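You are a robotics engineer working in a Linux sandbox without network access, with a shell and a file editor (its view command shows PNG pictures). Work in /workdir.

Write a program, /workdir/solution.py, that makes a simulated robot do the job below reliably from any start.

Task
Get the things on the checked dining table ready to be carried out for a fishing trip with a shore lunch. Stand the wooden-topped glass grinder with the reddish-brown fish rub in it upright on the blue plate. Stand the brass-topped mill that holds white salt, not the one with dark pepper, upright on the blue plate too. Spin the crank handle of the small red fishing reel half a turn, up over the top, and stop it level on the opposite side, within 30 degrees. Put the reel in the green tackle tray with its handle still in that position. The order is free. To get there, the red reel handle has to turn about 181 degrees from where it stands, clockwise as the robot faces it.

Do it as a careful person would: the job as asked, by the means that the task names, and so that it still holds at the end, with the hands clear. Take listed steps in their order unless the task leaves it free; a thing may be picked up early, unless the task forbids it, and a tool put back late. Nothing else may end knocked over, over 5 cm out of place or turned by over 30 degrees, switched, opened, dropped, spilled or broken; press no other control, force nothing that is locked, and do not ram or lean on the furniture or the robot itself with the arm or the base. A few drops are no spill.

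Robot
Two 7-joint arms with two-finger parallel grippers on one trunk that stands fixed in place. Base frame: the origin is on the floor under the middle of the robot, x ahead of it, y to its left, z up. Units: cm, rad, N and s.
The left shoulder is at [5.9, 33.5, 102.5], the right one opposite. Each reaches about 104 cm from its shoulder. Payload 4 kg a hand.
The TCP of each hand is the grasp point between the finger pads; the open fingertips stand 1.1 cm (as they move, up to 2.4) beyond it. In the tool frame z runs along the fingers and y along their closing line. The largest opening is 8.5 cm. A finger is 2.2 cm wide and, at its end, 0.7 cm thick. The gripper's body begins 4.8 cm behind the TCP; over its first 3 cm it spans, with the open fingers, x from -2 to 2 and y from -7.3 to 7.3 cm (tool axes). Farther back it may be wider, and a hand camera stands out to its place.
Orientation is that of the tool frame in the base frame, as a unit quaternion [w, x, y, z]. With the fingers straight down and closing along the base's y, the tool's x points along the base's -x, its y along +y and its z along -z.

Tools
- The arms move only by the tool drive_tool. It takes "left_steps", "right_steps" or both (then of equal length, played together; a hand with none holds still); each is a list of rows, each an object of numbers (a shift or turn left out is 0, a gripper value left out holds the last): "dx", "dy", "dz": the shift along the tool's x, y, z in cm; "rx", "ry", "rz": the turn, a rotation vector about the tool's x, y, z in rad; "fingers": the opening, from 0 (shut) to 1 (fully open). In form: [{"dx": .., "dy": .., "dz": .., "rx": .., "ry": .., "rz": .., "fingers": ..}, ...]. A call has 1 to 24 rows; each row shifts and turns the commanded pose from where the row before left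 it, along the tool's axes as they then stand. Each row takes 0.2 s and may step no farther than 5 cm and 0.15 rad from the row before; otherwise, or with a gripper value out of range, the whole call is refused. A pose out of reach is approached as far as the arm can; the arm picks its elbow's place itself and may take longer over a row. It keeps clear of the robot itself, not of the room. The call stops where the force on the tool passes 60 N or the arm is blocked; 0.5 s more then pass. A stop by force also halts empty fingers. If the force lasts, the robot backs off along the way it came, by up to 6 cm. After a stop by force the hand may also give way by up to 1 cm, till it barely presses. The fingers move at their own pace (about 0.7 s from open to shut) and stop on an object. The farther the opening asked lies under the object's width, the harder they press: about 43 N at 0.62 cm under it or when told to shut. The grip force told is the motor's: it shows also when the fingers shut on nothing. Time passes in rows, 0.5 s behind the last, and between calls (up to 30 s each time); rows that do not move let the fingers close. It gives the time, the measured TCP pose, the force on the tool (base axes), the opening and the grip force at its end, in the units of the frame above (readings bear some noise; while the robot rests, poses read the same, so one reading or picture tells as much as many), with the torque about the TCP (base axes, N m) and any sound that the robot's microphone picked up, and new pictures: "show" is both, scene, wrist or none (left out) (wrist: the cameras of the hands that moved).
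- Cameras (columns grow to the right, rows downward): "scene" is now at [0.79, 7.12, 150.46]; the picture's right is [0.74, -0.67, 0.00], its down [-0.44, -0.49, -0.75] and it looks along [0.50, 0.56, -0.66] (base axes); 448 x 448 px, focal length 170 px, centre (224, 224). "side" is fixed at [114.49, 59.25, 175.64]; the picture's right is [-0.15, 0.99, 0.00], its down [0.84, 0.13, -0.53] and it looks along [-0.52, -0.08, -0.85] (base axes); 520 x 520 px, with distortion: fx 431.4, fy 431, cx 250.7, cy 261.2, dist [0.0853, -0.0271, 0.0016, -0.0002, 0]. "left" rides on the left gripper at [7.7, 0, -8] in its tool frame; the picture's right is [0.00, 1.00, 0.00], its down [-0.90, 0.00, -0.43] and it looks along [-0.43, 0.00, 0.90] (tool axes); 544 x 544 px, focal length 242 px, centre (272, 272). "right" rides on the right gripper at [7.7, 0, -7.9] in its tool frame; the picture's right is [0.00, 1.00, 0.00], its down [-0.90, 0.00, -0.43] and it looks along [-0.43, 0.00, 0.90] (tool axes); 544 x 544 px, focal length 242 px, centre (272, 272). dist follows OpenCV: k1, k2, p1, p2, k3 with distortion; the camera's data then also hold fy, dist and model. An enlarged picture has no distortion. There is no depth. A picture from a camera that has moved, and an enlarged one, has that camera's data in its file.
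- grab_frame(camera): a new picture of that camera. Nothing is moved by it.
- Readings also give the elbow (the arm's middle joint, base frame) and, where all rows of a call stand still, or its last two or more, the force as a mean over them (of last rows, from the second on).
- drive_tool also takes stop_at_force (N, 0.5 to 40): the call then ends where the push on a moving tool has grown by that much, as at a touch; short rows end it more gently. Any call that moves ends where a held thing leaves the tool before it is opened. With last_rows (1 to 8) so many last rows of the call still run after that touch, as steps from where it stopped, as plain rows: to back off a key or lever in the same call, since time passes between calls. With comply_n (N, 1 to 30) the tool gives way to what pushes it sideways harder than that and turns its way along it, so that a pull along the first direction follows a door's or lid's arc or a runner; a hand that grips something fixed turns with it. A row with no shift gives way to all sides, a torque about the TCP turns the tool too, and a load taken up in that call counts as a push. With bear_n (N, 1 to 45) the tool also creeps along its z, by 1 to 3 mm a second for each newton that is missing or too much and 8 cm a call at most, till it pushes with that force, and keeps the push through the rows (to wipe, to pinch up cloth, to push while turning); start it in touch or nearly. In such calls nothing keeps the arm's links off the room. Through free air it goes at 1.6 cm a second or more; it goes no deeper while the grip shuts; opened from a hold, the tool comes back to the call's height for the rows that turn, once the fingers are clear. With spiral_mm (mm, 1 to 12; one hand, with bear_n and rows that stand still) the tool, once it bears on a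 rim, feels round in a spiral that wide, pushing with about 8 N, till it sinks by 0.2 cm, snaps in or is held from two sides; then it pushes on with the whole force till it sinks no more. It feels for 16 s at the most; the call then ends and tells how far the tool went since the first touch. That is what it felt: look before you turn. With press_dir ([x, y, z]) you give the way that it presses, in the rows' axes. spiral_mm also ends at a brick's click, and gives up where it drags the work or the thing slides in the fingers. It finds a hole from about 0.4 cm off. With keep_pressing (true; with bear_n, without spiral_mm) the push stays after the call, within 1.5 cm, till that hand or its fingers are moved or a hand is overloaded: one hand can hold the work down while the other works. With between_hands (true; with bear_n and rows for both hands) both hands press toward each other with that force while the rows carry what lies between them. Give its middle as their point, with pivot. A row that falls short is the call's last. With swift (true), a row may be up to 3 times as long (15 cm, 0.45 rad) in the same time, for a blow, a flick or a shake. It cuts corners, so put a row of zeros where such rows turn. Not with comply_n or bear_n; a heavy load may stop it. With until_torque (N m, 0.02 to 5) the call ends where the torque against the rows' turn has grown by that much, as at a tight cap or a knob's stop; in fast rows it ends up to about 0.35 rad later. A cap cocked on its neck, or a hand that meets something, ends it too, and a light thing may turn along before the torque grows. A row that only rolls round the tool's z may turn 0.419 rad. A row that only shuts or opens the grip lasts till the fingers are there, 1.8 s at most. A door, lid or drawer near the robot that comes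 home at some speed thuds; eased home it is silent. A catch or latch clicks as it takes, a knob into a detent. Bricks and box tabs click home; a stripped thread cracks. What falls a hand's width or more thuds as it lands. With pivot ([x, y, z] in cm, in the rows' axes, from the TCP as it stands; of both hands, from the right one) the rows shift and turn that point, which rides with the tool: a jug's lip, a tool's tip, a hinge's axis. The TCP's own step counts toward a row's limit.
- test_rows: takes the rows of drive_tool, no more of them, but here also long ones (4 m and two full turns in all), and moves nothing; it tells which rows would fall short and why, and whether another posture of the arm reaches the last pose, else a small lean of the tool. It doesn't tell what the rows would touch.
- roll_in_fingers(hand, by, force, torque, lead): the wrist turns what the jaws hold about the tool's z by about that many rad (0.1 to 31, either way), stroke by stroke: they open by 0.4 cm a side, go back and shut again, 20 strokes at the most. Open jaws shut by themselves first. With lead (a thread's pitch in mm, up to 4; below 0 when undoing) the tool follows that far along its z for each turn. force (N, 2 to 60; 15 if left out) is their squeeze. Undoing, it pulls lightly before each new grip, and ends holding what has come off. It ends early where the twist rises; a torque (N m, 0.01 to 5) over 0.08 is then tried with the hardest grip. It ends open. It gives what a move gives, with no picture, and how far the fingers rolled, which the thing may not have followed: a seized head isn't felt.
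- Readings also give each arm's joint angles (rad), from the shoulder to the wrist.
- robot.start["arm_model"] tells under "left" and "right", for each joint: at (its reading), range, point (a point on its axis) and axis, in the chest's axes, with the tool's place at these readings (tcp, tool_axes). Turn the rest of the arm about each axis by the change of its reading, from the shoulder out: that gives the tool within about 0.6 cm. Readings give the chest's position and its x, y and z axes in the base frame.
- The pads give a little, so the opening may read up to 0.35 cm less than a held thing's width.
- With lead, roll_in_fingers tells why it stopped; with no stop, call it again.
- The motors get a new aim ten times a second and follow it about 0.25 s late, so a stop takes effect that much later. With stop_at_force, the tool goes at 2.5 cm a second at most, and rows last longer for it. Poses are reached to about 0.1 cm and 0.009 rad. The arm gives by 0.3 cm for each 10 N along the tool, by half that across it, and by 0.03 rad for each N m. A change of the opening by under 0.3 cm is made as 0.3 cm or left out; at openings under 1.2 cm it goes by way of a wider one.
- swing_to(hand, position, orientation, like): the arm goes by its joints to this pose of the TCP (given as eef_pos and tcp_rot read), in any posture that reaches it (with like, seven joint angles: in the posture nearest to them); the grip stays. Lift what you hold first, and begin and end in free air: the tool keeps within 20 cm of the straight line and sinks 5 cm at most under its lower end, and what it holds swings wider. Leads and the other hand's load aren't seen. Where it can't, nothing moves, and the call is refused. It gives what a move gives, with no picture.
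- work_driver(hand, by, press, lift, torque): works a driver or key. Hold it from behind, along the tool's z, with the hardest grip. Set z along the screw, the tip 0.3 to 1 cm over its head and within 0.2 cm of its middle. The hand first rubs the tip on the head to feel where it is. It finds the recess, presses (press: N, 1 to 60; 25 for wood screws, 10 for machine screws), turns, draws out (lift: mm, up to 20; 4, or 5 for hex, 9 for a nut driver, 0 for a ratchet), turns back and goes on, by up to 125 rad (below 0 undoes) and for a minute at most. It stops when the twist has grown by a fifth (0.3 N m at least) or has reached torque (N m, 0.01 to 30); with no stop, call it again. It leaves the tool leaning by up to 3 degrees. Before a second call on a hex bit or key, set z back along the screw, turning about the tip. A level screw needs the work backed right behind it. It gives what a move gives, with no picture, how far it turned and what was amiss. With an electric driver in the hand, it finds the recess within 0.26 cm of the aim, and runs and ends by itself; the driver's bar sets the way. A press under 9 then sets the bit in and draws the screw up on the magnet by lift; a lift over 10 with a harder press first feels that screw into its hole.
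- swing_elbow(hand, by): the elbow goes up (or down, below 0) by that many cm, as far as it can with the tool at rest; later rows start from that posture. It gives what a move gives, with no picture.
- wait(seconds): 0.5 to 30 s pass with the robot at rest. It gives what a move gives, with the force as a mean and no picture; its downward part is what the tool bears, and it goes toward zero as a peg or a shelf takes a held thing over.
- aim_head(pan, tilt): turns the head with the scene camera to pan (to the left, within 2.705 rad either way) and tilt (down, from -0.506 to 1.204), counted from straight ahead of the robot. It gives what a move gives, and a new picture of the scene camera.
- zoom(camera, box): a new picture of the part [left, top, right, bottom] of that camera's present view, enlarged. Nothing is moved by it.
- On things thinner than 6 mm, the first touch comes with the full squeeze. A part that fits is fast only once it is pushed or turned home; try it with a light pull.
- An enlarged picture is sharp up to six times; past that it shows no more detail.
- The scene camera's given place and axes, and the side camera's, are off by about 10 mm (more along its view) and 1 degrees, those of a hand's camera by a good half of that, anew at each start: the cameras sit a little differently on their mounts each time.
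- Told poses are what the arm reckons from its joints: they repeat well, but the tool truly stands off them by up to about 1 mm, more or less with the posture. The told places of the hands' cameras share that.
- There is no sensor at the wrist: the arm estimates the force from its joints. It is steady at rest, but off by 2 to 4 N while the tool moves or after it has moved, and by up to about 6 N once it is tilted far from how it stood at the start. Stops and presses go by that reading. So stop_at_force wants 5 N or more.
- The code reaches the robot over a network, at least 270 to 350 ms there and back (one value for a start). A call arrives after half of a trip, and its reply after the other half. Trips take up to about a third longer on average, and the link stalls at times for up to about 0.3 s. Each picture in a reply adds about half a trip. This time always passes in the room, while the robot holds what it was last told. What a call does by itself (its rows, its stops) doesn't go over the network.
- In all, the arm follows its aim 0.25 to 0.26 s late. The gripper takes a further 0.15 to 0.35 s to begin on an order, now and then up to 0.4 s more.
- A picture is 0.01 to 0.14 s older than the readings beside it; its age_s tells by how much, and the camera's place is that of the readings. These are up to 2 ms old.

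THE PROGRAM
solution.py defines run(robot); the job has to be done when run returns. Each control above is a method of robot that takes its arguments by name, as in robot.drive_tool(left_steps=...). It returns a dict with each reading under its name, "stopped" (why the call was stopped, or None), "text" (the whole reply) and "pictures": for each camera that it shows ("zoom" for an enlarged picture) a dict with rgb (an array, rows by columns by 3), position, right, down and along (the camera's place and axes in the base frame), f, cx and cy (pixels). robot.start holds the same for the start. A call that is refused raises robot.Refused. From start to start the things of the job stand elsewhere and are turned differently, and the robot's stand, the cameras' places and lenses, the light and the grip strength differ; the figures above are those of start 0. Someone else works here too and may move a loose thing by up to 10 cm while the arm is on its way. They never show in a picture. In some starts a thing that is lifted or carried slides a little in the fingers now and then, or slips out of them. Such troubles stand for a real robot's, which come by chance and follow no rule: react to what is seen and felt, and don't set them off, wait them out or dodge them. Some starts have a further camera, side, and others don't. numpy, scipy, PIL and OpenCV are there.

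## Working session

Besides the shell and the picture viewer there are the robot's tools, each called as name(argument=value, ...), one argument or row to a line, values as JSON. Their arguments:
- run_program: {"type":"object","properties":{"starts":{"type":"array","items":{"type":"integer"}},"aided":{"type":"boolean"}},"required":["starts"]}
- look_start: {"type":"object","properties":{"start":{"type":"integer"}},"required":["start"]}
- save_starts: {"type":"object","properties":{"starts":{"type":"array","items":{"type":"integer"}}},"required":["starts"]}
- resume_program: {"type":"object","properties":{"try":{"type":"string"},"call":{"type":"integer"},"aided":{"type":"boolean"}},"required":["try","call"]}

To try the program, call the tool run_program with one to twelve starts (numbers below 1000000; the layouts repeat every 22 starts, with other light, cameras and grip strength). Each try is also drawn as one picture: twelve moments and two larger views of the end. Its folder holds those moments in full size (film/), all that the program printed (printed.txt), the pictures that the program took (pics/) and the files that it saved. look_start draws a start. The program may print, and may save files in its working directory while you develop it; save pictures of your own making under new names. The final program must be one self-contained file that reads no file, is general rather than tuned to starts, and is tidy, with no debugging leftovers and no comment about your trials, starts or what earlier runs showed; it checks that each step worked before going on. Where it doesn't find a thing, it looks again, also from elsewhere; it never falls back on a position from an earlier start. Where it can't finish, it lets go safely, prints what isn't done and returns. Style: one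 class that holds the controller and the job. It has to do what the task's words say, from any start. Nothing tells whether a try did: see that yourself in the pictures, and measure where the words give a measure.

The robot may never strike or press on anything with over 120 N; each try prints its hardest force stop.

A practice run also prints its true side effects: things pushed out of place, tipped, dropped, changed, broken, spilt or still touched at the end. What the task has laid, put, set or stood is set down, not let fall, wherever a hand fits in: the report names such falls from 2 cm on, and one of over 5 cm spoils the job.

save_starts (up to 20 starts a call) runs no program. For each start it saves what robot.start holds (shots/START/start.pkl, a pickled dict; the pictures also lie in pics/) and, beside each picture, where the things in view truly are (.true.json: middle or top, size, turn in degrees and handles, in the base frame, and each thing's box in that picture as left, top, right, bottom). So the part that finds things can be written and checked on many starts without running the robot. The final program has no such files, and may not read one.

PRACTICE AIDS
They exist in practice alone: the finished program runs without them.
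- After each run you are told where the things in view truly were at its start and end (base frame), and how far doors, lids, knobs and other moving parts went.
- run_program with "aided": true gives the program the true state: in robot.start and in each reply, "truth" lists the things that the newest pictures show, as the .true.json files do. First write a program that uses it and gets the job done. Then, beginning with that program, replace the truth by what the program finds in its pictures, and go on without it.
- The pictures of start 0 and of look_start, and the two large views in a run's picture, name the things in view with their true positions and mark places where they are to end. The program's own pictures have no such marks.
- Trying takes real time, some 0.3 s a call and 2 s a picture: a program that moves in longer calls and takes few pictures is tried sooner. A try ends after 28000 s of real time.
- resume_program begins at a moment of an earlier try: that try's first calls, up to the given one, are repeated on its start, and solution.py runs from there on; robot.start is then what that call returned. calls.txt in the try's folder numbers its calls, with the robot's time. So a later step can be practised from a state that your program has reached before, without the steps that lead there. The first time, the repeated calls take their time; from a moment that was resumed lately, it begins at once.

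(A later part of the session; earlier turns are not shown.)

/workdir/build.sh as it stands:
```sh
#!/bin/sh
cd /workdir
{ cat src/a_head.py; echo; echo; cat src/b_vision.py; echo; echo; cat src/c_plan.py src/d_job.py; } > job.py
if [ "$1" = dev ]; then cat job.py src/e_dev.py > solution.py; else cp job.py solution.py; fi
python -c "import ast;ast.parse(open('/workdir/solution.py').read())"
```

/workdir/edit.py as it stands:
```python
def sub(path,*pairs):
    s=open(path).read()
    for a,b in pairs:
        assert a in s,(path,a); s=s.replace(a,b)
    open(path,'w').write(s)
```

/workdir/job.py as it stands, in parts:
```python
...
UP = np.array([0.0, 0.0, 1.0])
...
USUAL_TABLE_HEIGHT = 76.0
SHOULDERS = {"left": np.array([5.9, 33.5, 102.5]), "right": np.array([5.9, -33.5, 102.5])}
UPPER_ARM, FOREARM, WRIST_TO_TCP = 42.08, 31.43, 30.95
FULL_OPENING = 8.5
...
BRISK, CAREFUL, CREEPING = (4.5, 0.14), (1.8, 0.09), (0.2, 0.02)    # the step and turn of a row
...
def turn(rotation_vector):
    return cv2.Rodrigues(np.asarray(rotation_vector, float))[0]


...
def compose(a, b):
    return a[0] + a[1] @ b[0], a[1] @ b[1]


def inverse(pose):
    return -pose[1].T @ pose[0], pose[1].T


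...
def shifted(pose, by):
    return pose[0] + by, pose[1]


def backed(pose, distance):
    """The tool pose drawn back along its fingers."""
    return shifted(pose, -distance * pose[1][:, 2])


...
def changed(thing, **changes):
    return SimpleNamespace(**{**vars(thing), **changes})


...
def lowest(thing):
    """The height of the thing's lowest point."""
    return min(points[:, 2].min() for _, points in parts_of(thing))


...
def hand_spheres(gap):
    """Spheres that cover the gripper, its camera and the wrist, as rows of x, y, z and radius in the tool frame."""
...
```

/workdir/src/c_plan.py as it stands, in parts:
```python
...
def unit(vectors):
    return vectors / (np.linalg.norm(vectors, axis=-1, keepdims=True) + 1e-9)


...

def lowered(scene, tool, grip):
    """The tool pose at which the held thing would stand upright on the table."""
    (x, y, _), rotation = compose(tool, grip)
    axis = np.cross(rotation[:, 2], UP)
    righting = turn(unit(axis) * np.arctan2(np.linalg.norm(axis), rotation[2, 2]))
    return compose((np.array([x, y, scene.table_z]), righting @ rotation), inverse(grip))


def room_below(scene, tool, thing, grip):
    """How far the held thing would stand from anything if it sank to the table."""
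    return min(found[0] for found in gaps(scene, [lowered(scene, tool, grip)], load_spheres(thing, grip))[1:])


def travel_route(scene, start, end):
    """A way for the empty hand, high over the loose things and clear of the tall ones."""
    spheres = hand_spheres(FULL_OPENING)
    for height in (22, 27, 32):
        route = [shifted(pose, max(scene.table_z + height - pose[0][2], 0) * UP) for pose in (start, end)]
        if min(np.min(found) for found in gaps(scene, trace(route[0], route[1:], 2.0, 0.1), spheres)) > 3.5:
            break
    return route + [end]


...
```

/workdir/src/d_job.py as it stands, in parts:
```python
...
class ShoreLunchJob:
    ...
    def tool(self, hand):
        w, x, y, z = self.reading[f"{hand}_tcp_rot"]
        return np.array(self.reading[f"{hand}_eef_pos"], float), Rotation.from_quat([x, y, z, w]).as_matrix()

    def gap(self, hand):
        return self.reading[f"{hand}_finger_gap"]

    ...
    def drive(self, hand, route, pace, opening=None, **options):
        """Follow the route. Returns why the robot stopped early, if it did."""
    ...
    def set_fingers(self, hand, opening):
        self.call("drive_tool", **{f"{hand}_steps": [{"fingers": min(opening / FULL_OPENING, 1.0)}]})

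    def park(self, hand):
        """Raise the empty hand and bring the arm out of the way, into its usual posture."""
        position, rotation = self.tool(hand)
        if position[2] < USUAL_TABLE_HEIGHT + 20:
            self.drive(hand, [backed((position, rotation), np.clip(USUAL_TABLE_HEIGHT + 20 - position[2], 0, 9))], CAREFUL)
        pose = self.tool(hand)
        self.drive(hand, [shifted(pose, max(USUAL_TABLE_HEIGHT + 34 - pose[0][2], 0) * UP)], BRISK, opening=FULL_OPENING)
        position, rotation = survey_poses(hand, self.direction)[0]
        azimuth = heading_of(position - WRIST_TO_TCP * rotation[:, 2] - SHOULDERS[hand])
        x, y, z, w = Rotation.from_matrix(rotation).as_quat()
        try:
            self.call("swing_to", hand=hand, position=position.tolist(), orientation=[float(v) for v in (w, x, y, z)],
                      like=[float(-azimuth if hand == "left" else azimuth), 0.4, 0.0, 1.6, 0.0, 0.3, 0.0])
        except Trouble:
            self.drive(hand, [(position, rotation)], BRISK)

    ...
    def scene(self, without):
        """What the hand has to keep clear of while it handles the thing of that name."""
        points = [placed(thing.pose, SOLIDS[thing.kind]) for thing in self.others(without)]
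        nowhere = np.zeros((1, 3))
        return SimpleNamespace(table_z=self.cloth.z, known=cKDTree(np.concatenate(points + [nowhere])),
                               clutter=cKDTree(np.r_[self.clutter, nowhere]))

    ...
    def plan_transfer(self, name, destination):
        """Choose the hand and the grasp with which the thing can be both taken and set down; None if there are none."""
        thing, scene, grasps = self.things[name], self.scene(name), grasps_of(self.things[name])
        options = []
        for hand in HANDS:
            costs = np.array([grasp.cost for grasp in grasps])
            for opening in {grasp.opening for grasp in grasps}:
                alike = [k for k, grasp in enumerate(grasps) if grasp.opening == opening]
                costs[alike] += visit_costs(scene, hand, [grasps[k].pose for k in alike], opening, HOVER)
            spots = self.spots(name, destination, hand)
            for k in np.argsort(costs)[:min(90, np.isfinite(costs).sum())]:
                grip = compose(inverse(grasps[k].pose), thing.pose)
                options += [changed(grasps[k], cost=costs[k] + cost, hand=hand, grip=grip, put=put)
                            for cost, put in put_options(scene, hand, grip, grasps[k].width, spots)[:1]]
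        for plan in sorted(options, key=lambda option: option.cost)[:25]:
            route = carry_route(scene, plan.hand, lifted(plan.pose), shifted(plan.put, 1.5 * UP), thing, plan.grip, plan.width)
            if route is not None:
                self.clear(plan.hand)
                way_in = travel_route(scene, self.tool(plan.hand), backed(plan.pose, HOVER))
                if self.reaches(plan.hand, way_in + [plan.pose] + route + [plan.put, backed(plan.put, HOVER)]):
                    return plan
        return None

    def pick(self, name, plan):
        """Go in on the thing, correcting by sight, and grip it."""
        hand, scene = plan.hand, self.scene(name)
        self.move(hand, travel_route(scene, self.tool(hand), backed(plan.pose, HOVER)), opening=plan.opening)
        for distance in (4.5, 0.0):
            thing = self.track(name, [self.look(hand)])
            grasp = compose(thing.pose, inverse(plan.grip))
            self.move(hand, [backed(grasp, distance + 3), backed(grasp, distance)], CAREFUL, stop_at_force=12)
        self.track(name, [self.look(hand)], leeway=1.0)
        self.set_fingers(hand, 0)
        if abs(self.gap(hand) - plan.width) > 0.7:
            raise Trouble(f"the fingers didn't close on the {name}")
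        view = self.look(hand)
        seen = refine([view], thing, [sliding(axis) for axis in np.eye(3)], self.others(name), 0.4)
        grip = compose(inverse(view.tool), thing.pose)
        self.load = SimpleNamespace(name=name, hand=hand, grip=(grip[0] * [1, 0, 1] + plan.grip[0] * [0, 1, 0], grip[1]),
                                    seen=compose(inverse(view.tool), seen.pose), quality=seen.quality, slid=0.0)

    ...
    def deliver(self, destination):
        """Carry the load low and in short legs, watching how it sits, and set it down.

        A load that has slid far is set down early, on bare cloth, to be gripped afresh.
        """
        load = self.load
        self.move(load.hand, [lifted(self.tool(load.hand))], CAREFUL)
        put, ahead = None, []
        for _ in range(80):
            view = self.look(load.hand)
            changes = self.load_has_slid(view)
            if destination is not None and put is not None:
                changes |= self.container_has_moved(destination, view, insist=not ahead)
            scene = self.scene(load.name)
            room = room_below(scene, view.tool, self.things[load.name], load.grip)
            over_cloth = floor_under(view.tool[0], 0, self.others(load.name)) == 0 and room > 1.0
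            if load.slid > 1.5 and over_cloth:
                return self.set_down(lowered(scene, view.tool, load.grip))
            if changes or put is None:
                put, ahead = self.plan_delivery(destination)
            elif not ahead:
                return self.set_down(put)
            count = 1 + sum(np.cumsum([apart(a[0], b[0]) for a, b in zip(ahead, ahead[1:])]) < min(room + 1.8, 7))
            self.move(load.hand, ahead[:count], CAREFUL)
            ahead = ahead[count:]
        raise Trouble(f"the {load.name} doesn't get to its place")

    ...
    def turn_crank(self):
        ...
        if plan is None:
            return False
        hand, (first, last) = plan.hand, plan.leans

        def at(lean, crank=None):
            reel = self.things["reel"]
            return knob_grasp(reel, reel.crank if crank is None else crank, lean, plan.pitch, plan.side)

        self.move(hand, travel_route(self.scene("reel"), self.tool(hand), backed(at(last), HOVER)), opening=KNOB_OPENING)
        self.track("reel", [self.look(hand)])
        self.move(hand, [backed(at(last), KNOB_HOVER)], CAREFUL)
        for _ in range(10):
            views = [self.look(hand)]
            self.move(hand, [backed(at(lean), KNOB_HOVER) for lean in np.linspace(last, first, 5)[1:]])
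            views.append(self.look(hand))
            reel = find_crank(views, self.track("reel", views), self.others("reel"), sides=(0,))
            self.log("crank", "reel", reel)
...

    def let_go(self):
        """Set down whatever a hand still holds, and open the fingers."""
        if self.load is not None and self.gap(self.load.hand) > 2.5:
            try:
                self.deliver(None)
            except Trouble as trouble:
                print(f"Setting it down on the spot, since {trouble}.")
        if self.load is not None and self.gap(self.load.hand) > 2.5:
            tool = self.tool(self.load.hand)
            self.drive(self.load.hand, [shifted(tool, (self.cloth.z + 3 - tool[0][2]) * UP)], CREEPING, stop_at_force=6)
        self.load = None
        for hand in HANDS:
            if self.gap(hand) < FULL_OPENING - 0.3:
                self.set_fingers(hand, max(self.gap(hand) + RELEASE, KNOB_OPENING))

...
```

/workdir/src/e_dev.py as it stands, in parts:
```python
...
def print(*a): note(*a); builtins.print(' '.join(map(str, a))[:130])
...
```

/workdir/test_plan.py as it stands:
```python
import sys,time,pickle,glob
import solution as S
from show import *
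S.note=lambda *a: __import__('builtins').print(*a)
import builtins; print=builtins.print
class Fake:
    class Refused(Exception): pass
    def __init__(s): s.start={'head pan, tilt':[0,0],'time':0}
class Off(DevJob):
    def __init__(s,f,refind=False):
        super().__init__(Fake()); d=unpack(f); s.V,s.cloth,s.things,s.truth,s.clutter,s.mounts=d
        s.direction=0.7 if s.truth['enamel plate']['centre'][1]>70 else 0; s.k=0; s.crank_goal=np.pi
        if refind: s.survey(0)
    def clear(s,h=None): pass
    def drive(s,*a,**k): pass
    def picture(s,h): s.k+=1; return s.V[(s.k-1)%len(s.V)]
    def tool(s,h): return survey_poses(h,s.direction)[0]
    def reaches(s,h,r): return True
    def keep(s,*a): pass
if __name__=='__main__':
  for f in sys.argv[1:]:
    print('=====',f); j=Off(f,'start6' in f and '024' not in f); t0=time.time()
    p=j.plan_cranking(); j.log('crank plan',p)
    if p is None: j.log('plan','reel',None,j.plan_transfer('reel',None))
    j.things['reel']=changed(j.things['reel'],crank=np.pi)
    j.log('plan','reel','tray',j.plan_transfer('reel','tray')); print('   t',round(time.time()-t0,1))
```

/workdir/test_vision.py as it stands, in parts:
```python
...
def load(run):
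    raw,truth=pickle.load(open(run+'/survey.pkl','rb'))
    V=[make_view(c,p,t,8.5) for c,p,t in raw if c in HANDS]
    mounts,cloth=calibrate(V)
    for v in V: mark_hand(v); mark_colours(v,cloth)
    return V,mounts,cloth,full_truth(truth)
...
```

```bash
cd /workdir; cut -c1-175 runs/016_start6/log.txt | grep -v "^      \(tray\|mill\|grinder\|plate\)"
```

```text
#34 330s survey clutter 4525
      reel [67.8  0.3 79.3] q 0.63 yaw 13 TIPPED crank 213 kq 0.59 ERR [-3.43 -0.71  4.11] true 206
#34 330s crank plan None
#35 330s plan reel None left cost 12.6 w 6.6 [70.5  3.4 79.7] tilt 30 head -86 -> [64.6  6.1 79.7] tilt 30 head -40
#37 353s track reel [67.6  0.1 79.3] q 0.73 yaw 13 TIPPED crank 213 kq 0.45 ERR [-3.62 -0.9   4.11] true 206 moved 0.27
#39 357s track reel [67.6  0.2 79.3] q 0.78 yaw 13 TIPPED crank 213 kq 0.56 ERR [-3.58 -0.82  4.11] true 206 moved 0.09
#41 361s track reel [67.6  0.3 79.3] q 0.70 yaw 13 TIPPED crank 213 kq 0.59 ERR [-3.58 -0.75  4.11] true 206 moved 0.07
#45 365s load reel shift [ 0.   0.  -1.5] turn [ 0.  8. -0.] gap 6.80 [67.5  0.5 80. ] q 0.76 yaw 14 TIPPED crank 213 kq 0.05 ERR [-3.28 -1.05  4.62] true 205
#49 372s track reel [70.4  1.7 76. ] q 0.64 yaw 14 crank 213 kq -0.00 ERR [0.01 0.18 0.39] true 204 moved 2.99
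Looking anew, since the reel isn't where it was expected.
#80 424s survey clutter 4317
      reel [67.1  0.6 79.3] q 0.69 yaw 16 TIPPED crank 205 kq 0.62 ERR [-3.26 -0.88  3.71] true 204
#80 424s crank plan None
#81 424s plan reel None left cost 12.6 w 6.6 [69.7  3.9 79.7] tilt 30 head -84 -> [64.6  6.1 79.7] tilt 30 head -40
#83 444s track reel [66.9  0.4 79.3] q 0.70 yaw 16 TIPPED crank 205 kq 0.40 ERR [-3.45 -1.11  3.71] true 204 moved 0.29
#85 449s track reel [66.9  0.5 79.3] q 0.77 yaw 15 TIPPED crank 205 kq 0.38 ERR [-3.55 -0.97  3.71] true 204 moved 0.17
#87 452s track reel [66.9  0.5 79.3] q 0.69 yaw 17 TIPPED crank 205 kq 0.49 ERR [-3.51 -1.03  3.71] true 204 moved 0.07
#96 467s down reel stopped in row 11 (l -0.03
#99 471s track reel [65.2  1.6 79.3] q 0.73 yaw 62 TIPPED crank 205 kq 0.25 ERR [-1.6  -3.17  3.72] true 204 moved 0.42
#99 471s crank plan None
#100 471s plan reel None left cost 7.2 w 5.5 [67.4  5.7 82.1] tilt 16 head -119 -> [62.5  2.9 80.3] tilt 80 head 40
#102 478s track reel [65.2  1.7 79.3] q 0.81 yaw 62 TIPPED crank 205 kq 0.24 ERR [-1.64 -3.13  3.72] true 204 moved 0.05
#104 482s track reel [65.2  1.8 79.3] q 0.80 yaw 62 TIPPED crank 205 kq 0.29 ERR [-1.6  -3.    3.72] true 204 moved 0.14
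#106 485s track reel [65.3  1.9 79.3] q 0.77 yaw 62 TIPPED crank 205 kq 0.27 ERR [-1.52 -2.85  3.72] true 204 moved 0.17
#116 503s down reel stopped in row 9 (le 0.14
#119 507s track reel [65.  5. 76.] q 0.82 yaw 40 crank 205 kq 0.40 ERR [-0.14  0.1  -0.01] true 209 moved 0.04
#123 522s crank plan right cost 2.3 pitch 0 side -1 [-60. -12.]
#125 528s track reel [65.3  4.8 76. ] q 0.78 yaw 39 crank 205 kq 0.62 ERR [ 0.2  -0.12 -0.01] true 209 moved 0.41
#129 534s track reel [65.2  4.7 76. ] q 0.72 yaw 40 crank 205 kq 0.67 ERR [ 0.12 -0.16 -0.01] true 209 moved 0.08
#129 534s crank [65.2  4.7 76. ] q 0.72 yaw 40 crank 206 kq 0.70 ERR [ 0.09 -0.16 -0.01] true 209
#132 542s knob 1.48 20.1
#133 546s stroke -0.45 [0.2, -0.9, -3.1]
#138 553s track reel [65.2  4.9 76. ] q 0.70 yaw 39 crank 180 kq 0.70 ERR [ 0.12 -0.01 -0.01] true 184 moved 0.15
#138 553s crank [65.2  4.7 76. ] q 0.72 yaw 38 crank 175 kq 0.69 ERR [ 0.12 -0.24 -0.01] true 184
#140 558s plan reel tray right cost 1.8 w 5.5 [63.6  3.4 82.3] tilt 40 head 38 -> [ 87.4 -36.4  82.7] tilt 40 head -12
#142 563s track reel [65.  5. 76.] q 0.77 yaw 39 crank 175 kq 0.55 ERR [-0.06  0.06 -0.01] true 184 moved 0.35
#144 568s track reel [65.1  5.  76. ] q 0.79 yaw 39 crank 175 kq 0.57 ERR [-0.02  0.06 -0.01] true 184 moved 0.04
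#146 572s track reel [65.1  5.  76. ] q 0.83 yaw 39 crank 175 kq 0.58 ERR [ 0.01  0.06 -0.01] true 184 moved 0.04
  #156 stopped: stopped in row 4 (right hand): the held thing left the tool; the commanded pose is now the measured one
Looking anew, since the right hand didn't get there (stopped in row 4 (right hand): the held thing left the tool; the commanded pose is now the measured one).
#158 587s load reel shift [ -1.5  -0.6 -12.9] turn [ -0. -23.  -0.] gap 0.00 [ 71.8 -11.1  69. ] q 0.37 yaw 21 TIPPED crank 175 kq 0.00 ERR [-0.27 -3.62 -6.95] true 231
Setting it down on the spot, since the reel has slipped from the fingers.
#192 645s survey clutter 3754
      reel [72.  -7.4 76. ] q 0.71 yaw 24 crank 226 kq 0.45 ERR [-0.07  0.09 -0.01] true 231
#193 645s crank plan right cost 3.9 pitch 0 side -1 [-42.  -6.]
#195 667s track reel [72.3 -7.7 76. ] q 0.79 yaw 24 crank 226 kq 0.58 ERR [ 0.16 -0.17 -0.01] true 231 moved 0.35
#199 672s track reel [72.2 -7.7 76. ] q 0.72 yaw 23 crank 226 kq 0.65 ERR [ 0.12 -0.21 -0.01] true 231 moved 0.05
#199 672s crank [72.2 -7.7 76. ] q 0.72 yaw 23 crank 226 kq 0.67 ERR [ 0.12 -0.17 -0.01] true 231
#202 680s knob 1.44 20.0
#203 683s stroke -0.4 [-2.6, 0.0, -2.5]
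#208 690s track reel [72.2 -7.7 76. ] q 0.72 yaw 23 crank 203 kq 0.66 ERR [ 0.12 -0.17 -0.01] true 207 moved 0.00
#208 690s crank [72.2 -7.6 76. ] q 0.72 yaw 23 crank 201 kq 0.72 ERR [ 0.12 -0.13 -0.01] true 207
#211 697s knob 1.48 20.7
#212 701s stroke -0.37 [-1.8, 0.3, -2.4]
#217 707s track reel [72.3 -7.6 76. ] q 0.76 yaw 23 crank 180 kq 0.71 ERR [ 0.06 -0.26 -0.01] true 191 moved 0.08
#217 707s crank [72.3 -7.6 76. ] q 0.76 yaw 23 crank 180 kq 0.71 ERR [ 0.06 -0.33 -0.01] true 191
  #219 ['right hand would fall short: row 1 (row 1: joint 4 at its end (1 is at the shoulder); short by 1.0 cm and 0.0 rad; another posture']
  #220 ['right hand would fall short: row 1 (row 1: joint 4 at its end (1 is at the shoulder); short by 1.0 cm and 0.0 rad; another posture']
  #221 ['right hand would fall short: row 1 (row 1: joint 4 at its end (1 is at the shoulder); short by 1.0 cm and 0.0 rad; another posture']
  #222 ['right hand would fall short: row 1 (row 1: joint 4 at its end (1 is at the shoulder); short by 1.0 cm and 0.0 rad; another posture']
  #223 ['right hand would fall short: row 1 (row 1: joint 4 at its end (1 is at the shoulder); short by 1.0 cm and 0.0 rad; another posture']
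  #224 ['right hand would fall short: row 1 (row 1: joint 4 at its end (1 is at the shoulder); short by 1.0 cm and 0.0 rad; another posture']
  #225 ['right hand would fall short: row 1 (row 1: joint 4 at its end (1 is at the shoulder); short by 1.0 cm and 0.0 rad; another posture']
  #226 ['right hand would fall short: row 1 (row 1: joint 4 at its end (1 is at the shoulder); short by 1.0 cm and 0.0 rad; another posture']
  #227 ['right hand would fall short: row 1 (row 1: joint 4 at its end (1 is at the shoulder); short by 1.0 cm and 0.0 rad; another posture']
  #228 ['right hand would fall short: row 1, 2, 3, 4, 5, 6, 7, 8, 9, 10, 11, 12 (row 1: joint 4 at its end (1 is at the shoulder); short by']
  #229 ['right hand would fall short: row 1, 2, 4, 5, 6, 7, 8, 9, 10, 11, 12 (row 1: joint 4 at its end (1 is at the shoulder); short by 1.']
  #230 ['right hand would fall short: row 1 (row 1: joint 4 at its end (1 is at the shoulder); short by 1.0 cm and 0.0 rad; another posture']
  #231 ['right hand would fall short: row 1, 2, 3 (row 1: joint 4 at its end (1 is at the shoulder); short by 1.0 cm and 0.0 rad; another p']
  #232 ['right hand would fall short: row 1 (row 1: joint 4 at its end (1 is at the shoulder); short by 1.0 cm and 0.0 rad; another posture']
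  #233 ['right hand would fall short: row 1, 4, 5, 6, 7, 8, 9, 10, 11, 12 (row 1: joint 4 at its end (1 is at the shoulder); short by 1.0 c']
  #234 ['right hand would fall short: row 1 (row 1: joint 4 at its end (1 is at the shoulder); short by 1.0 cm and 0.0 rad; another posture']
  #235 ['right hand would fall short: row 1 (row 1: joint 4 at its end (1 is at the shoulder); short by 1.0 cm and 0.0 rad; another posture']
  #236 ['right hand would fall short: row 1, 2 (row 1: joint 4 at its end (1 is at the shoulder); short by 1.0 cm and 0.0 rad; another post']
  #237 ['right hand would fall short: row 1, 2 (row 1: joint 4 at its end (1 is at the shoulder); short by 1.0 cm and 0.0 rad; another post']
  #238 ['right hand would fall short: row 1, 4, 5, 6, 7, 8, 9, 10, 11, 12 (row 1: joint 4 at its end (1 is at the shoulder); short by 1.0 c']
  #239 ['right hand would fall short: row 1 (row 1: joint 4 at its end (1 is at the shoulder); short by 1.0 cm and 0.0 rad; another posture']
  #240 ['right hand would fall short: row 1, 2, 4, 5, 6, 7, 8, 9, 10, 11, 12 (row 1: joint 4 at its end (1 is at the shoulder); short by 1.']
#240 711s plan reel tray None
  #241 ['right hand would fall short: row 1 (row 1: joint 4 at its end (1 is at the shoulder); short by 1.0 cm and 0.0 rad; another posture']
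  #243 ['right hand out of reach, approached as far as the arm can: row 1 (row 1: joint 4 at its end (1 is at the shoulder); short by 1.3 c']
#245 738s plan reel None left cost 2.2 w 4.6 [72.1 -7.5 80.5] tilt 18 head -45 -> [64.8  5.  80.5] tilt 18 head -8
#247 743s track reel [71.9 -7.4 76. ] q 0.79 yaw 25 crank 180 kq 0.66 ERR [-0.32 -0.07 -0.01] true 191 moved 0.46
#249 747s track reel [72.  -7.3 76. ] q 0.81 yaw 24 crank 180 kq 0.67 ERR [-0.17 -0.03 -0.01] true 191 moved 0.15
#251 751s track reel [72.  -7.4 76. ] q 0.68 yaw 24 crank 180 kq 0.62 ERR [-0.21 -0.07 -0.01] true 191 moved 0.05
#262 770s down reel stopped in row 10 (l -0.02
#265 774s track reel [65.   4.9 76. ] q 0.81 yaw 60 crank 180 kq 0.54 ERR [-0.04 -0.01 -0.01] true 192 moved 0.12
#269 783s plan reel tray right cost 1.9 w 5.5 [63.9  3.1 82.3] tilt 40 head 60 -> [ 87.5 -36.3  82.7] tilt 40 head -12
#271 788s track reel [64.9  4.9 76. ] q 0.77 yaw 61 crank 180 kq 0.55 ERR [-0.08 -0.01 -0.01] true 192 moved 0.04
#273 792s track reel [64.9  4.9 76. ] q 0.78 yaw 61 crank 180 kq 0.55 ERR [-0.08 -0.01 -0.01] true 192 moved 0.00
#275 796s track reel [65.   4.9 76. ] q 0.82 yaw 61 crank 180 kq 0.57 ERR [-0.04 -0.01 -0.01] true 192 moved 0.04
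#302 835s down reel stopped in row 11 (r -0.02
#305 839s track reel [ 89.8 -36.8  76.4] q 0.72 yaw -13 crank 180 kq 0.59 ERR [ 0.15  0.01 -0.01] true 193 moved 0.15
#339 896s survey clutter 4667
      reel [ 89.8 -36.8  76.4] q 0.45 yaw -13 crank 186 kq 0.66 ERR [ 0.15  0.05 -0.01] true 193
All is done.
```

View /workdir/runs/016_start6/film.png

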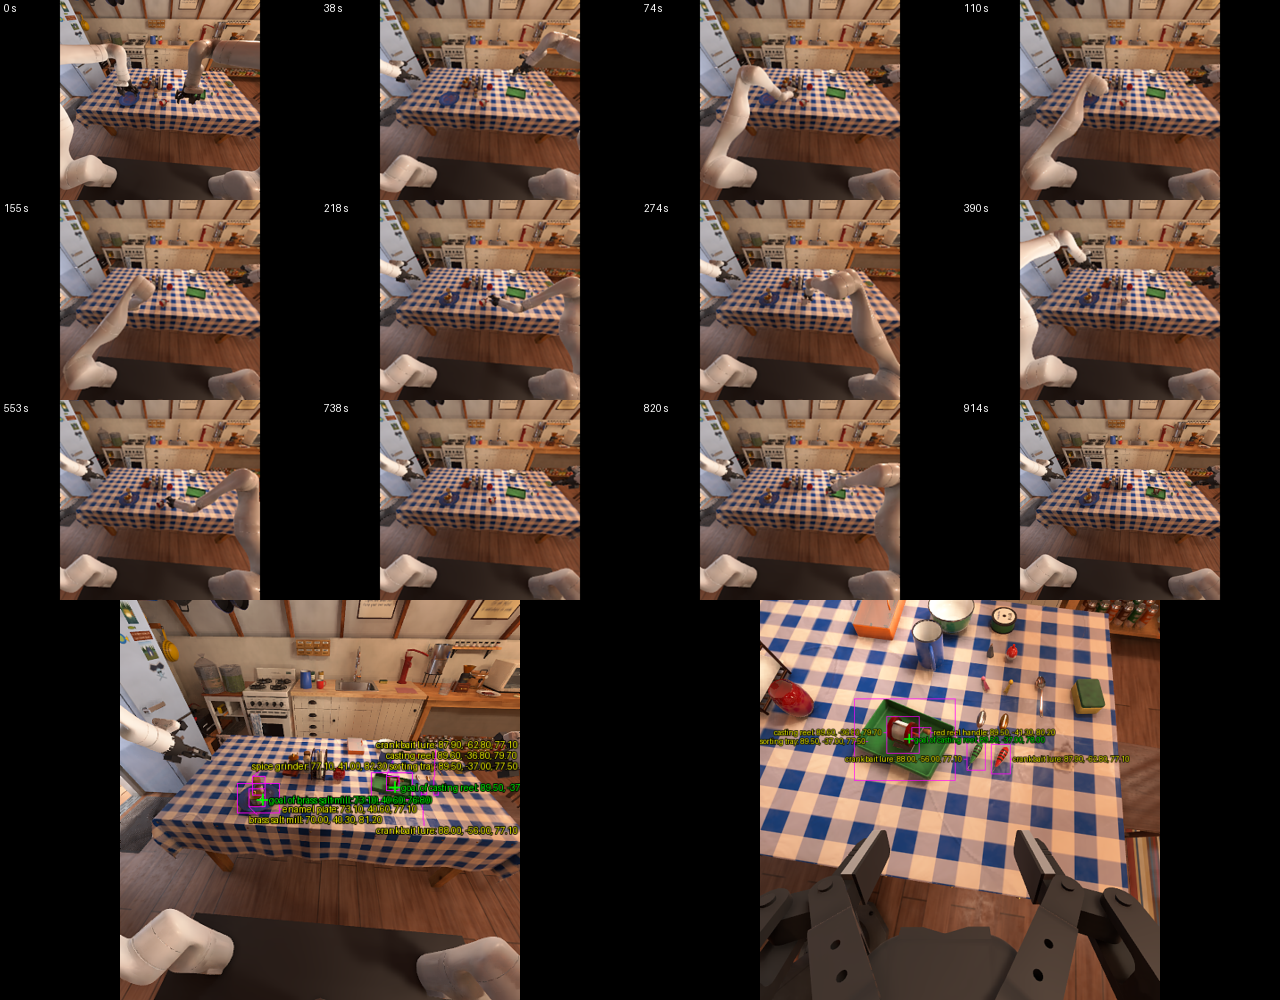

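```bash
cd /workdir; python - <<'EOF'
from edit import sub
sub('src/c_plan.py',
('''def lowered(scene, tool, grip):
    """The tool pose at which the held thing would stand upright on the table."""
    (x, y, _), rotation = compose(tool, grip)
    axis = np.cross(rotation[:, 2], UP)
    righting = turn(unit(axis) * np.arctan2(np.linalg.norm(axis), rotation[2, 2]))
    return compose((np.array([x, y, scene.table_z]), righting @ rotation), inverse(grip))
''','''def lowered(scene, tool, thing, grip):
    """The tool pose at which the held thing would rest on the table; one that merely leans is stood straight."""
    position, rotation = compose(tool, grip)
    if rotation[2, 2] > 0.75:
        rotation = turn(unit(np.cross(rotation[:, 2], UP)) * np.arccos(min(rotation[2, 2], 1))) @ rotation
    drop = lowest(changed(thing, pose=(position, rotation))) - scene.table_z
    return compose((position - drop * UP, rotation), inverse(grip))
'''),
('[lowered(scene, tool, grip)]','[lowered(scene, tool, thing, grip)]'),
('''def travel_route(scene, start, end):
    """A way for the empty hand, high over the loose things and clear of the tall ones."""
    spheres = hand_spheres(FULL_OPENING)
    for height in (22, 27, 32):
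        route = [shifted(pose, max(scene.table_z + height - pose[0][2], 0) * UP) for pose in (start, end)]
''','''def raised(hand, pose, z):
    """The tool pose lifted to at least this height, and drawn towards the shoulder as far as the arm needs."""
    pose = shifted(pose, max(z - pose[0][2], 0) * UP)
    wrist = backed(pose, WRIST_TO_TCP)[0] - SHOULDERS[hand]
    excess = np.hypot(*wrist[:2]) - np.sqrt(max((UPPER_ARM + FOREARM - 2) ** 2 - wrist[2] ** 2, 0))
    return shifted(pose, -max(excess, 0) * unit(wrist * [1, 1, 0]))


def travel_route(scene, hand, start, end):
    """A way for the empty hand, high over the loose things and clear of the tall ones."""
    spheres = hand_spheres(FULL_OPENING)
    for height in (22, 27, 32):
        route = [raised(hand, pose, scene.table_z + height) for pose in (start, end)]
'''))
sub('src/d_job.py',
('travel_route(scene, self.tool(plan.hand)','travel_route(scene, plan.hand, self.tool(plan.hand)'),
('travel_route(scene, self.tool(hand)','travel_route(scene, hand, self.tool(hand)'),
('travel_route(self.scene("reel"), self.tool(hand)','travel_route(self.scene("reel"), hand, self.tool(hand)'),
('''        pose = self.tool(hand)
        self.drive(hand, [shifted(pose, max(USUAL_TABLE_HEIGHT + 34 - pose[0][2], 0) * UP)], BRISK, opening=FULL_OPENING)
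''','''        self.drive(hand, [raised(hand, self.tool(hand), USUAL_TABLE_HEIGHT + 34)], BRISK, opening=FULL_OPENING)
'''),
('lowered(scene, view.tool, load.grip)','lowered(scene, view.tool, self.things[load.name], load.grip)'),
('''        if self.load is not None and self.gap(self.load.hand) > 2.5:
            try:
                self.deliver(None)
            except Trouble as trouble:
                print(f"Setting it down on the spot, since {trouble}.")
        if self.load is not None and self.gap(self.load.hand) > 2.5:
''','''        if self.still_holding():
            try:
                self.deliver(None)
            except Trouble as trouble:
                print(f"Setting it down on the spot, since {trouble}.")
        if self.still_holding():
'''),
('''    def let_go(self):
''','''    def still_holding(self):
        if self.load is not None:
            self.set_fingers(self.load.hand, 0)
        return self.load is not None and self.gap(self.load.hand) > 2.5

    def let_go(self):
'''))
EOF
./build.sh dev; python test_plan.py runs/015_start10/024_survey.pkl
```

```text
===== runs/015_start10/024_survey.pkl
#0 0s crank plan right cost 0.1 pitch 0 side -1 [-30.  30.]
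#0 0s plan reel tray right cost 2.8 w 5.5 [ 57.5 -29.2  82.3] tilt 40 head 90 -> [ 92.  -30.2  82.7] tilt 40 head 0
   t 1.2
```

run_program(
  starts=[15,16,17,19,20,21,22,23,26,35,40,31],
  aided=true,
)

```text
start 15: the program ran to its end; ended at 616 s after 344 calls; force stops 0; side effects: none; picture: runs/017_start15/film.png
truly, at the start (base frame, cm): spice grinder middle [77.9, 8.0, 81.8], turned -2.0 degrees; enamel plate middle [71.2, 29.8, 77.1], turned -89.0 degrees; brass salt mill middle [98.8, 14.1, 82.7], turned -8.0 degrees; red reel handle middle [85.8, -17.5, 80.0], turned to 88.9 degrees (shut 0.0, open 360.0); casting reel middle [81.5, -18.7, 79.3], turned 117.0 degrees; sorting tray middle [65.4, -45.5, 77.5], turned 87.0 degrees
truly, at the end (base frame, cm): spice grinder middle [75.2, 29.7, 82.3], turned -2.0 degrees; enamel plate middle [71.2, 29.8, 77.1], turned -89.0 degrees; brass salt mill middle [68.1, 31.0, 81.2], turned -17.0 degrees; red reel handle middle [67.9, -44.9, 80.2], turned to 281.7 degrees (shut 0.0, open 360.0); casting reel middle [63.4, -45.3, 79.8], turned 84.0 degrees; sorting tray middle [65.4, -45.5, 77.5], turned 86.0 degrees; crankbait lure middle [88.0, -61.0, 77.1], turned -18.0 degrees; crankbait lure middle [87.9, -67.8, 77.1], turned -22.0 degrees
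truly, parts that move: red reel handle turns from 0 (shut) to 360 (open) degrees: 88.9 at the start, 88.7 to 321.1 on the way, 281.7 at the end
Looking anew, since the right hand didn't get there (stopped in row 6 (right hand): the held thing left the tool; the commanded po
All is done.

start 16: the program ran to its end; ended at 707 s after 383 calls; force stops 0; side effects: none; picture: runs/017_start16/film.png
truly, at the start (base frame, cm): spice grinder middle [90.9, 24.8, 81.8], turned 163.0 degrees; enamel plate middle [65.3, 22.2, 77.1], turned -4.0 degrees; brass salt mill middle [98.8, 13.2, 82.7], turned -8.0 degrees; red reel handle middle [67.9, -3.8, 80.0], turned to 88.9 degrees (shut 0.0, open 360.0); casting reel middle [64.1, -6.3, 79.3], turned 134.0 degrees; sorting tray middle [91.1, -50.6, 77.5], turned -174.0 degrees
truly, at the end (base frame, cm): spice grinder middle [69.2, 21.7, 82.3], turned 138.0 degrees; enamel plate middle [65.3, 22.2, 77.1], turned -4.0 degrees; brass salt mill middle [62.4, 23.8, 81.2], turned -36.0 degrees; red reel handle middle [89.8, -48.9, 80.3], turned to 274.8 degrees (shut 0.0, open 360.0); casting reel middle [85.9, -51.1, 79.7], turned 108.0 degrees; sorting tray middle [91.1, -50.6, 77.5], turned -174.0 degrees; crankbait lure middle [88.0, -66.0, 77.1], turned -18.0 degrees; crankbait lure middle [87.9, -72.8, 77.1], turned -22.0 degrees
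truly, parts that move: red reel handle turns from 0 (shut) to 360 (open) degrees: 88.9 at the start, 88.8 to 323 on the way, 274.8 at the end
Looking anew, since the right hand didn't get there (stopped in row 6 (right hand): the held thing left the tool; the commanded po
Looking anew, since the right hand didn't get there (stopped in row 10 (right hand): the held thing left the tool; the commanded p
All is done.

start 17: the program ran to its end; ended at 357 s after 211 calls; force stops 0; side effects: none; picture: runs/017_start17/film.png
truly, at the start (base frame, cm): spice grinder middle [80.8, 7.0, 81.8], turned 68.0 degrees; enamel plate middle [69.9, 31.9, 77.1], turned 110.0 degrees; brass salt mill middle [98.8, 29.6, 82.7], turned -8.0 degrees; red reel handle middle [68.2, -19.8, 80.0], turned to 88.9 degrees (shut 0.0, open 360.0); casting reel middle [71.6, -16.8, 79.3], turned -37.0 degrees; sorting tray middle [90.4, -34.9, 77.5], turned 52.0 degrees
truly, at the end (base frame, cm): spice grinder middle [73.9, 31.9, 82.3], turned 69.0 degrees; enamel plate middle [69.9, 31.9, 77.1], turned 110.0 degrees; brass salt mill middle [67.0, 32.9, 81.2], turned -45.0 degrees; red reel handle middle [89.4, -39.2, 80.4], turned to 265.5 degrees (shut 0.0, open 360.0); casting reel middle [90.4, -34.8, 79.7], turned -24.0 degrees; sorting tray middle [90.4, -34.9, 77.5], turned 52.0 degrees; crankbait lure middle [88.0, -71.0, 77.1], turned -18.0 degrees
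truly, parts that move: red reel handle turns from 0 (shut) to 360 (open) degrees: 88.9 at the start, 88.9 to 266.2 on the way, 265.5 at the end
All is done.

start 19: the program ran to its end; ended at 503 s after 275 calls; force stops 0; side effects: none; picture: runs/017_start19/film.png
truly, at the start (base frame, cm): spice grinder middle [80.4, -3.9, 81.8], turned -92.0 degrees; enamel plate middle [72.1, 32.3, 77.1], turned 115.0 degrees; brass salt mill middle [98.8, 21.9, 82.7], turned -8.0 degrees; red reel handle middle [62.9, -22.1, 80.0], turned to 88.9 degrees (shut 0.0, open 360.0); casting reel middle [61.8, -26.5, 79.3], turned 176.0 degrees; sorting tray middle [65.9, -51.6, 77.5], turned 121.0 degrees
truly, at the end (base frame, cm): spice grinder middle [76.0, 32.4, 82.3], turned -80.0 degrees; enamel plate middle [72.1, 32.3, 77.1], turned 115.0 degrees; brass salt mill middle [69.1, 33.2, 81.2], turned -7.0 degrees; red reel handle middle [62.5, -48.3, 80.4], turned to 272.5 degrees (shut 0.0, open 360.0); casting reel middle [65.7, -51.4, 79.8], turned -144.0 degrees; sorting tray middle [65.9, -51.6, 77.5], turned 121.0 degrees; crankbait lure middle [88.0, -61.0, 77.1], turned -18.0 degrees; crankbait lure middle [87.9, -67.8, 77.1], turned -22.0 degrees
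truly, parts that move: red reel handle turns from 0 (shut) to 360 (open) degrees: 88.9 at the start, 80.1 to 272.5 on the way, 272.5 at the end
Looking anew, since the reel isn't where it was expected.
All is done.

start 20: the program ran to its end; ended at 405 s after 239 calls; force stops 0; side effects: none; picture: runs/017_start20/film.png
truly, at the start (base frame, cm): spice grinder middle [90.5, 25.6, 81.8], turned 55.0 degrees; enamel plate middle [70.2, 3.7, 77.1], turned 169.0 degrees; brass salt mill middle [98.8, 13.3, 82.7], turned -8.0 degrees; red reel handle middle [82.0, -20.7, 80.0], turned to 88.9 degrees (shut 0.0, open 360.0); casting reel middle [77.6, -19.7, 79.3], turned 88.0 degrees; sorting tray middle [64.2, -52.6, 77.5], turned 123.0 degrees
truly, at the end (base frame, cm): spice grinder middle [73.8, 2.1, 82.3], turned 42.0 degrees; enamel plate middle [70.2, 3.7, 77.1], turned 169.0 degrees; brass salt mill middle [67.5, 5.2, 81.2], turned 16.0 degrees; red reel handle middle [68.0, -55.0, 80.3], turned to 275.5 degrees (shut 0.0, open 360.0); casting reel middle [64.2, -52.6, 79.8], turned 48.0 degrees; sorting tray middle [64.2, -52.6, 77.5], turned 123.0 degrees; crankbait lure middle [87.9, -67.8, 77.1], turned -22.0 degrees; crankbait lure middle [88.0, -61.0, 77.1], turned -18.0 degrees
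truly, parts that move: red reel handle turns from 0 (shut) to 360 (open) degrees: 88.9 at the start, 86.4 to 275.5 on the way, 275.5 at the end
solution.py:1472: RuntimeWarning: invalid value encountered in arccos
  p = a[2]; d = lambda P: '%s tilt %.0f head %.0f' % (np.round(P[0], 1), np.degrees(np.arccos(-P[1][2, 2])), np.degrees(heading_of(P[1][:, 2])))
All is done.

start 21: the program ran to its end; ended at 391 s after 238 calls; force stops 0; side effects: none; picture: runs/017_start21/film.png
truly, at the start (base frame, cm): spice grinder middle [77.1, 5.0, 81.8], turned -120.0 degrees; enamel plate middle [78.5, 33.1, 77.1], turned 16.0 degrees; brass salt mill middle [98.8, 26.1, 82.7], turned -8.0 degrees; red reel handle middle [66.0, -13.8, 80.0], turned to 88.9 degrees (shut 0.0, open 360.0); casting reel middle [64.4, -18.0, 79.3], turned 170.0 degrees; sorting tray middle [77.0, -30.9, 77.5], turned 0.0 degrees
truly, at the end (base frame, cm): spice grinder middle [82.5, 33.1, 82.3], turned -124.0 degrees; enamel plate middle [78.5, 33.1, 77.1], turned 16.0 degrees; brass salt mill middle [75.2, 33.1, 81.2], turned 3.0 degrees; red reel handle middle [78.8, -29.5, 80.3], turned to 277.9 degrees (shut 0.0, open 360.0); casting reel middle [74.5, -30.7, 79.7], turned 95.0 degrees; sorting tray middle [77.0, -30.9, 77.5], turned 0.0 degrees; crankbait lure middle [88.0, -56.0, 77.1], turned -18.0 degrees; crankbait lure middle [87.9, -62.8, 77.1], turned -22.0 degrees
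truly, parts that move: red reel handle turns from 0 (shut) to 360 (open) degrees: 88.9 at the start, 87.5 to 277.9 on the way, 277.9 at the end
#46 92s load grinder shift [ 0.   0.  -3.1] turn [0. 0. 0.] gap 4.63 [78.  11.4 76.3] q 0.77 ERR [-0.02  0.11  0.32]
All is done.

start 22: the program ran to its end; ended at 372 s after 218 calls; force stops 0; side effects: none; picture: runs/017_start22/film.png
truly, at the start (base frame, cm): spice grinder middle [55.0, 65.8, 81.8], turned 151.0 degrees; enamel plate middle [21.0, 89.9, 77.1], turned -137.0 degrees; brass salt mill middle [48.5, 91.2, 82.7], turned 37.0 degrees; red reel handle middle [56.3, 49.1, 80.0], turned to 88.9 degrees (shut 0.0, open 360.0); casting reel middle [59.0, 52.8, 79.3], turned -26.0 degrees; sorting tray middle [90.9, 33.0, 77.5], turned -31.0 degrees; pack of napkins middle [64.1, 77.7, 87.4], turned 42.0 degrees; pack of napkins middle [62.8, 79.0, 87.4], turned 42.0 degrees
truly, at the end (base frame, cm): spice grinder middle [21.9, 93.9, 82.3], turned 176.0 degrees; enamel plate middle [21.0, 89.9, 77.1], turned -137.0 degrees; brass salt mill middle [19.5, 87.3, 81.2], turned 74.0 degrees; red reel handle middle [88.7, 31.7, 80.3], turned to 272.4 degrees (shut 0.0, open 360.0); casting reel middle [89.7, 36.1, 79.7], turned -24.0 degrees; sorting tray middle [90.9, 33.0, 77.5], turned -31.0 degrees; brass pepper mill middle [54.3, 95.6, 82.7], turned 37.0 degrees; salt grinder middle [57.7, 85.4, 81.8], turned 65.0 degrees; mill stand middle [51.4, 93.4, 77.0], turned 37.0 degrees; pack of napkins middle [62.8, 79.0, 87.4], turned 42.0 degrees; pepper grinder middle [61.4, 89.7, 81.8], turned 65.0 degrees; pack of napkins middle [64.1, 77.7, 87.4], turned 42.0 degrees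; napkin holder middle [62.2, 78.3, 84.5], turned 42.0 degrees
truly, parts that move: red reel handle turns from 0 (shut) to 360 (open) degrees: 88.9 at the start, 88.9 to 272.4 on the way, 272.4 at the end
All is done.

start 23: the program ran to its end; ended at 507 s after 282 calls; force stops 0; side effects: none; picture: runs/017_start23/film.png
truly, at the start (base frame, cm): spice grinder middle [81.4, 4.4, 81.8], turned 12.0 degrees; enamel plate middle [66.7, 39.9, 77.1], turned -143.0 degrees; brass salt mill middle [95.0, 26.3, 82.7], turned -8.0 degrees; red reel handle middle [90.4, -20.2, 80.0], turned to 88.9 degrees (shut 0.0, open 360.0); casting reel middle [92.1, -16.0, 79.3], turned -11.0 degrees; sorting tray middle [72.6, -29.7, 77.5], turned 5.0 degrees
truly, at the end (base frame, cm): spice grinder middle [70.6, 40.4, 82.3], turned 0.0 degrees; enamel plate middle [66.7, 39.9, 77.1], turned -143.0 degrees; brass salt mill middle [63.7, 40.4, 81.2], turned -44.0 degrees; red reel handle middle [71.2, -31.4, 80.4], turned to 271.7 degrees (shut 0.0, open 360.0); casting reel middle [75.2, -29.3, 79.7], turned -72.0 degrees; sorting tray middle [72.6, -29.7, 77.5], turned 5.0 degrees; crankbait lure middle [88.0, -61.0, 77.1], turned -18.0 degrees; crankbait lure middle [87.9, -67.8, 77.1], turned -22.0 degrees
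truly, parts that move: red reel handle turns from 0 (shut) to 360 (open) degrees: 88.9 at the start, 69.5 to 271.7 on the way, 271.7 at the end; fly box lid turns from 0 (shut) to 110 (open) degrees: -0 at the start, -0 to -0 on the way, -0 at the end
#126 221s load reel shift [ 0.   0.  -1.1] turn [0. 0. 0.] gap 4.57 [ 92.1 -16.4  77. ] q 0.49 yaw -10 crank -3 kq 0.00 ERR [ 0.39
#129 224s load reel shift [0. 0. 1.] turn [0. 0. 0.] gap 4.57 [ 88.9 -14.6  79.8] q 0.53 yaw -16 crank -3 kq 0.00 ERR [ 0.03 -0.1 
Looking anew, since the reel isn't where it was expected.
All is done.

start 26: the program ran to its end; ended at 485 s after 258 calls; force stops 0; side effects: none; picture: runs/017_start26/film.png
truly, at the start (base frame, cm): spice grinder middle [25.8, 106.4, 81.8], turned -66.0 degrees; enamel plate middle [31.8, 83.3, 77.1], turned 130.0 degrees; brass salt mill middle [45.7, 101.2, 82.7], turned 37.0 degrees; red reel handle middle [55.5, 63.3, 80.0], turned to 88.9 degrees (shut 0.0, open 360.0); casting reel middle [52.2, 60.2, 79.3], turned 143.0 degrees; sorting tray middle [82.2, 63.0, 77.5], turned -77.0 degrees
truly, at the end (base frame, cm): spice grinder middle [33.4, 87.1, 82.3], turned -41.0 degrees; enamel plate middle [31.8, 83.3, 77.1], turned 130.0 degrees; brass salt mill middle [29.4, 81.1, 81.2], turned 45.0 degrees; red reel handle middle [80.8, 67.3, 80.1], turned to 286.2 degrees (shut 0.0, open 360.0); casting reel middle [82.5, 63.1, 79.7], turned -168.0 degrees; sorting tray middle [82.3, 63.0, 77.5], turned -77.0 degrees; salt grinder middle [54.8, 95.4, 81.8], turned 65.0 degrees; brass pepper mill middle [51.4, 105.5, 82.7], turned 37.0 degrees; pack of napkins middle [60.0, 88.9, 87.4], turned 42.0 degrees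; mill stand middle [48.5, 103.4, 77.0], turned 37.0 degrees; pack of napkins middle [61.3, 87.6, 87.4], turned 42.0 degrees; pepper grinder middle [58.6, 99.6, 81.8], turned 65.0 degrees; napkin holder middle [59.3, 88.2, 84.5], turned 42.0 degrees
truly, parts that move: red reel handle turns from 0 (shut) to 360 (open) degrees: 88.9 at the start, 88.9 to 286.2 on the way, 286.2 at the end; fly box lid turns from 0 (shut) to 110 (open) degrees: -0 at the start, -0 to -0 on the way, -0 at the end
Looking anew, since the reel isn't where it was expected.
All is done.

start 35: the program ran to its end; ended at 427 s after 253 calls; force stops 0; side effects: none; picture: runs/017_start35/film.png
truly, at the start (base frame, cm): spice grinder middle [79.4, 15.4, 81.8], turned 99.0 degrees; enamel plate middle [66.0, 36.2, 77.1], turned -53.0 degrees; brass salt mill middle [98.8, 32.0, 82.7], turned -8.0 degrees; red reel handle middle [92.0, -20.5, 80.0], turned to 88.9 degrees (shut 0.0, open 360.0); casting reel middle [91.7, -16.0, 79.3], turned 15.0 degrees; sorting tray middle [69.3, -23.8, 77.5], turned -64.0 degrees
truly, at the end (base frame, cm): spice grinder middle [69.9, 36.7, 82.3], turned 87.0 degrees; enamel plate middle [66.0, 36.2, 77.1], turned -53.0 degrees; brass salt mill middle [63.0, 35.2, 81.2], turned 26.0 degrees; red reel handle middle [72.4, -26.8, 80.3], turned to 277.7 degrees (shut 0.0, open 360.0); casting reel middle [69.1, -23.7, 79.7], turned 36.0 degrees; sorting tray middle [69.3, -23.8, 77.5], turned -64.0 degrees; crankbait lure middle [88.0, -66.0, 77.1], turned -18.0 degrees
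truly, parts that move: red reel handle turns from 0 (shut) to 360 (open) degrees: 88.9 at the start, 88.7 to 277.7 on the way, 277.7 at the end
All is done.

start 40: the program ran to its end; ended at 488 s after 263 calls; force stops 0; side effects: none; picture: runs/017_start40/film.png
truly, at the start (base frame, cm): spice grinder middle [77.0, 29.3, 81.8], turned 39.0 degrees; enamel plate middle [66.9, 52.8, 77.1], turned -171.0 degrees; brass salt mill middle [98.8, 33.0, 82.7], turned -8.0 degrees; red reel handle middle [64.6, -2.7, 80.0], turned to 88.9 degrees (shut 0.0, open 360.0); casting reel middle [60.1, -2.0, 79.3], turned 92.0 degrees; sorting tray middle [88.0, -41.9, 77.5], turned 120.0 degrees
truly, at the end (base frame, cm): spice grinder middle [70.8, 54.0, 82.3], turned 26.0 degrees; enamel plate middle [66.9, 52.8, 77.1], turned -171.0 degrees; brass salt mill middle [63.9, 52.7, 81.2], turned -21.0 degrees; red reel handle middle [86.2, -38.0, 80.2], turned to 281.9 degrees (shut 0.0, open 360.0); casting reel middle [88.0, -42.1, 79.7], turned -168.0 degrees; sorting tray middle [88.0, -41.9, 77.5], turned 120.0 degrees; crankbait lure middle [88.0, -61.0, 77.1], turned -18.0 degrees; crankbait lure middle [87.9, -67.8, 77.1], turned -22.0 degrees
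truly, parts that move: red reel handle turns from 0 (shut) to 360 (open) degrees: 88.9 at the start, 88.9 to 281.9 on the way, 281.9 at the end
Looking anew, since the reel isn't where it was expected.
All is done.

start 31: the program ran to its end; ended at 839 s after 451 calls; force stops 0; side effects: none; picture: runs/017_start31/film.png
truly, at the start (base frame, cm): spice grinder middle [71.9, 14.3, 81.8], turned 2.0 degrees; enamel plate middle [69.5, 49.9, 77.1], turned -164.0 degrees; brass salt mill middle [91.8, 31.3, 82.7], turned -8.0 degrees; red reel handle middle [89.3, -14.3, 80.0], turned to 88.9 degrees (shut 0.0, open 360.0); casting reel middle [85.4, -16.6, 79.3], turned 132.0 degrees; sorting tray middle [84.5, -35.6, 77.5], turned -20.0 degrees
truly, at the end (base frame, cm): spice grinder middle [73.3, 50.9, 82.3], turned 40.0 degrees; enamel plate middle [69.5, 49.9, 77.1], turned -164.0 degrees; brass salt mill middle [66.4, 50.0, 81.2], turned -32.0 degrees; red reel handle middle [86.6, -34.4, 80.3], turned to 275.7 degrees (shut 0.0, open 360.0); casting reel middle [82.1, -34.7, 79.7], turned 84.0 degrees; sorting tray middle [84.5, -35.6, 77.5], turned -20.0 degrees; crankbait lure middle [88.0, -56.0, 77.1], turned -18.0 degrees; crankbait lure middle [87.9, -62.8, 77.1], turned -22.0 degrees
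truly, parts that move: red reel handle turns from 0 (shut) to 360 (open) degrees: 88.9 at the start, 76.3 to 275.7 on the way, 275.7 at the end
Looking anew, since the reel isn't where it was expected.
#297 518s survey MISSING ['reel']
#329 579s survey MISSING ['reel']
#359 636s survey MISSING ['reel']
#387 696s survey MISSING ['reel']
#417 759s survey MISSING ['reel']
#449 819s survey MISSING ['reel']
Not done: the reel's handle isn't turned; the reel isn't in the tray.
```

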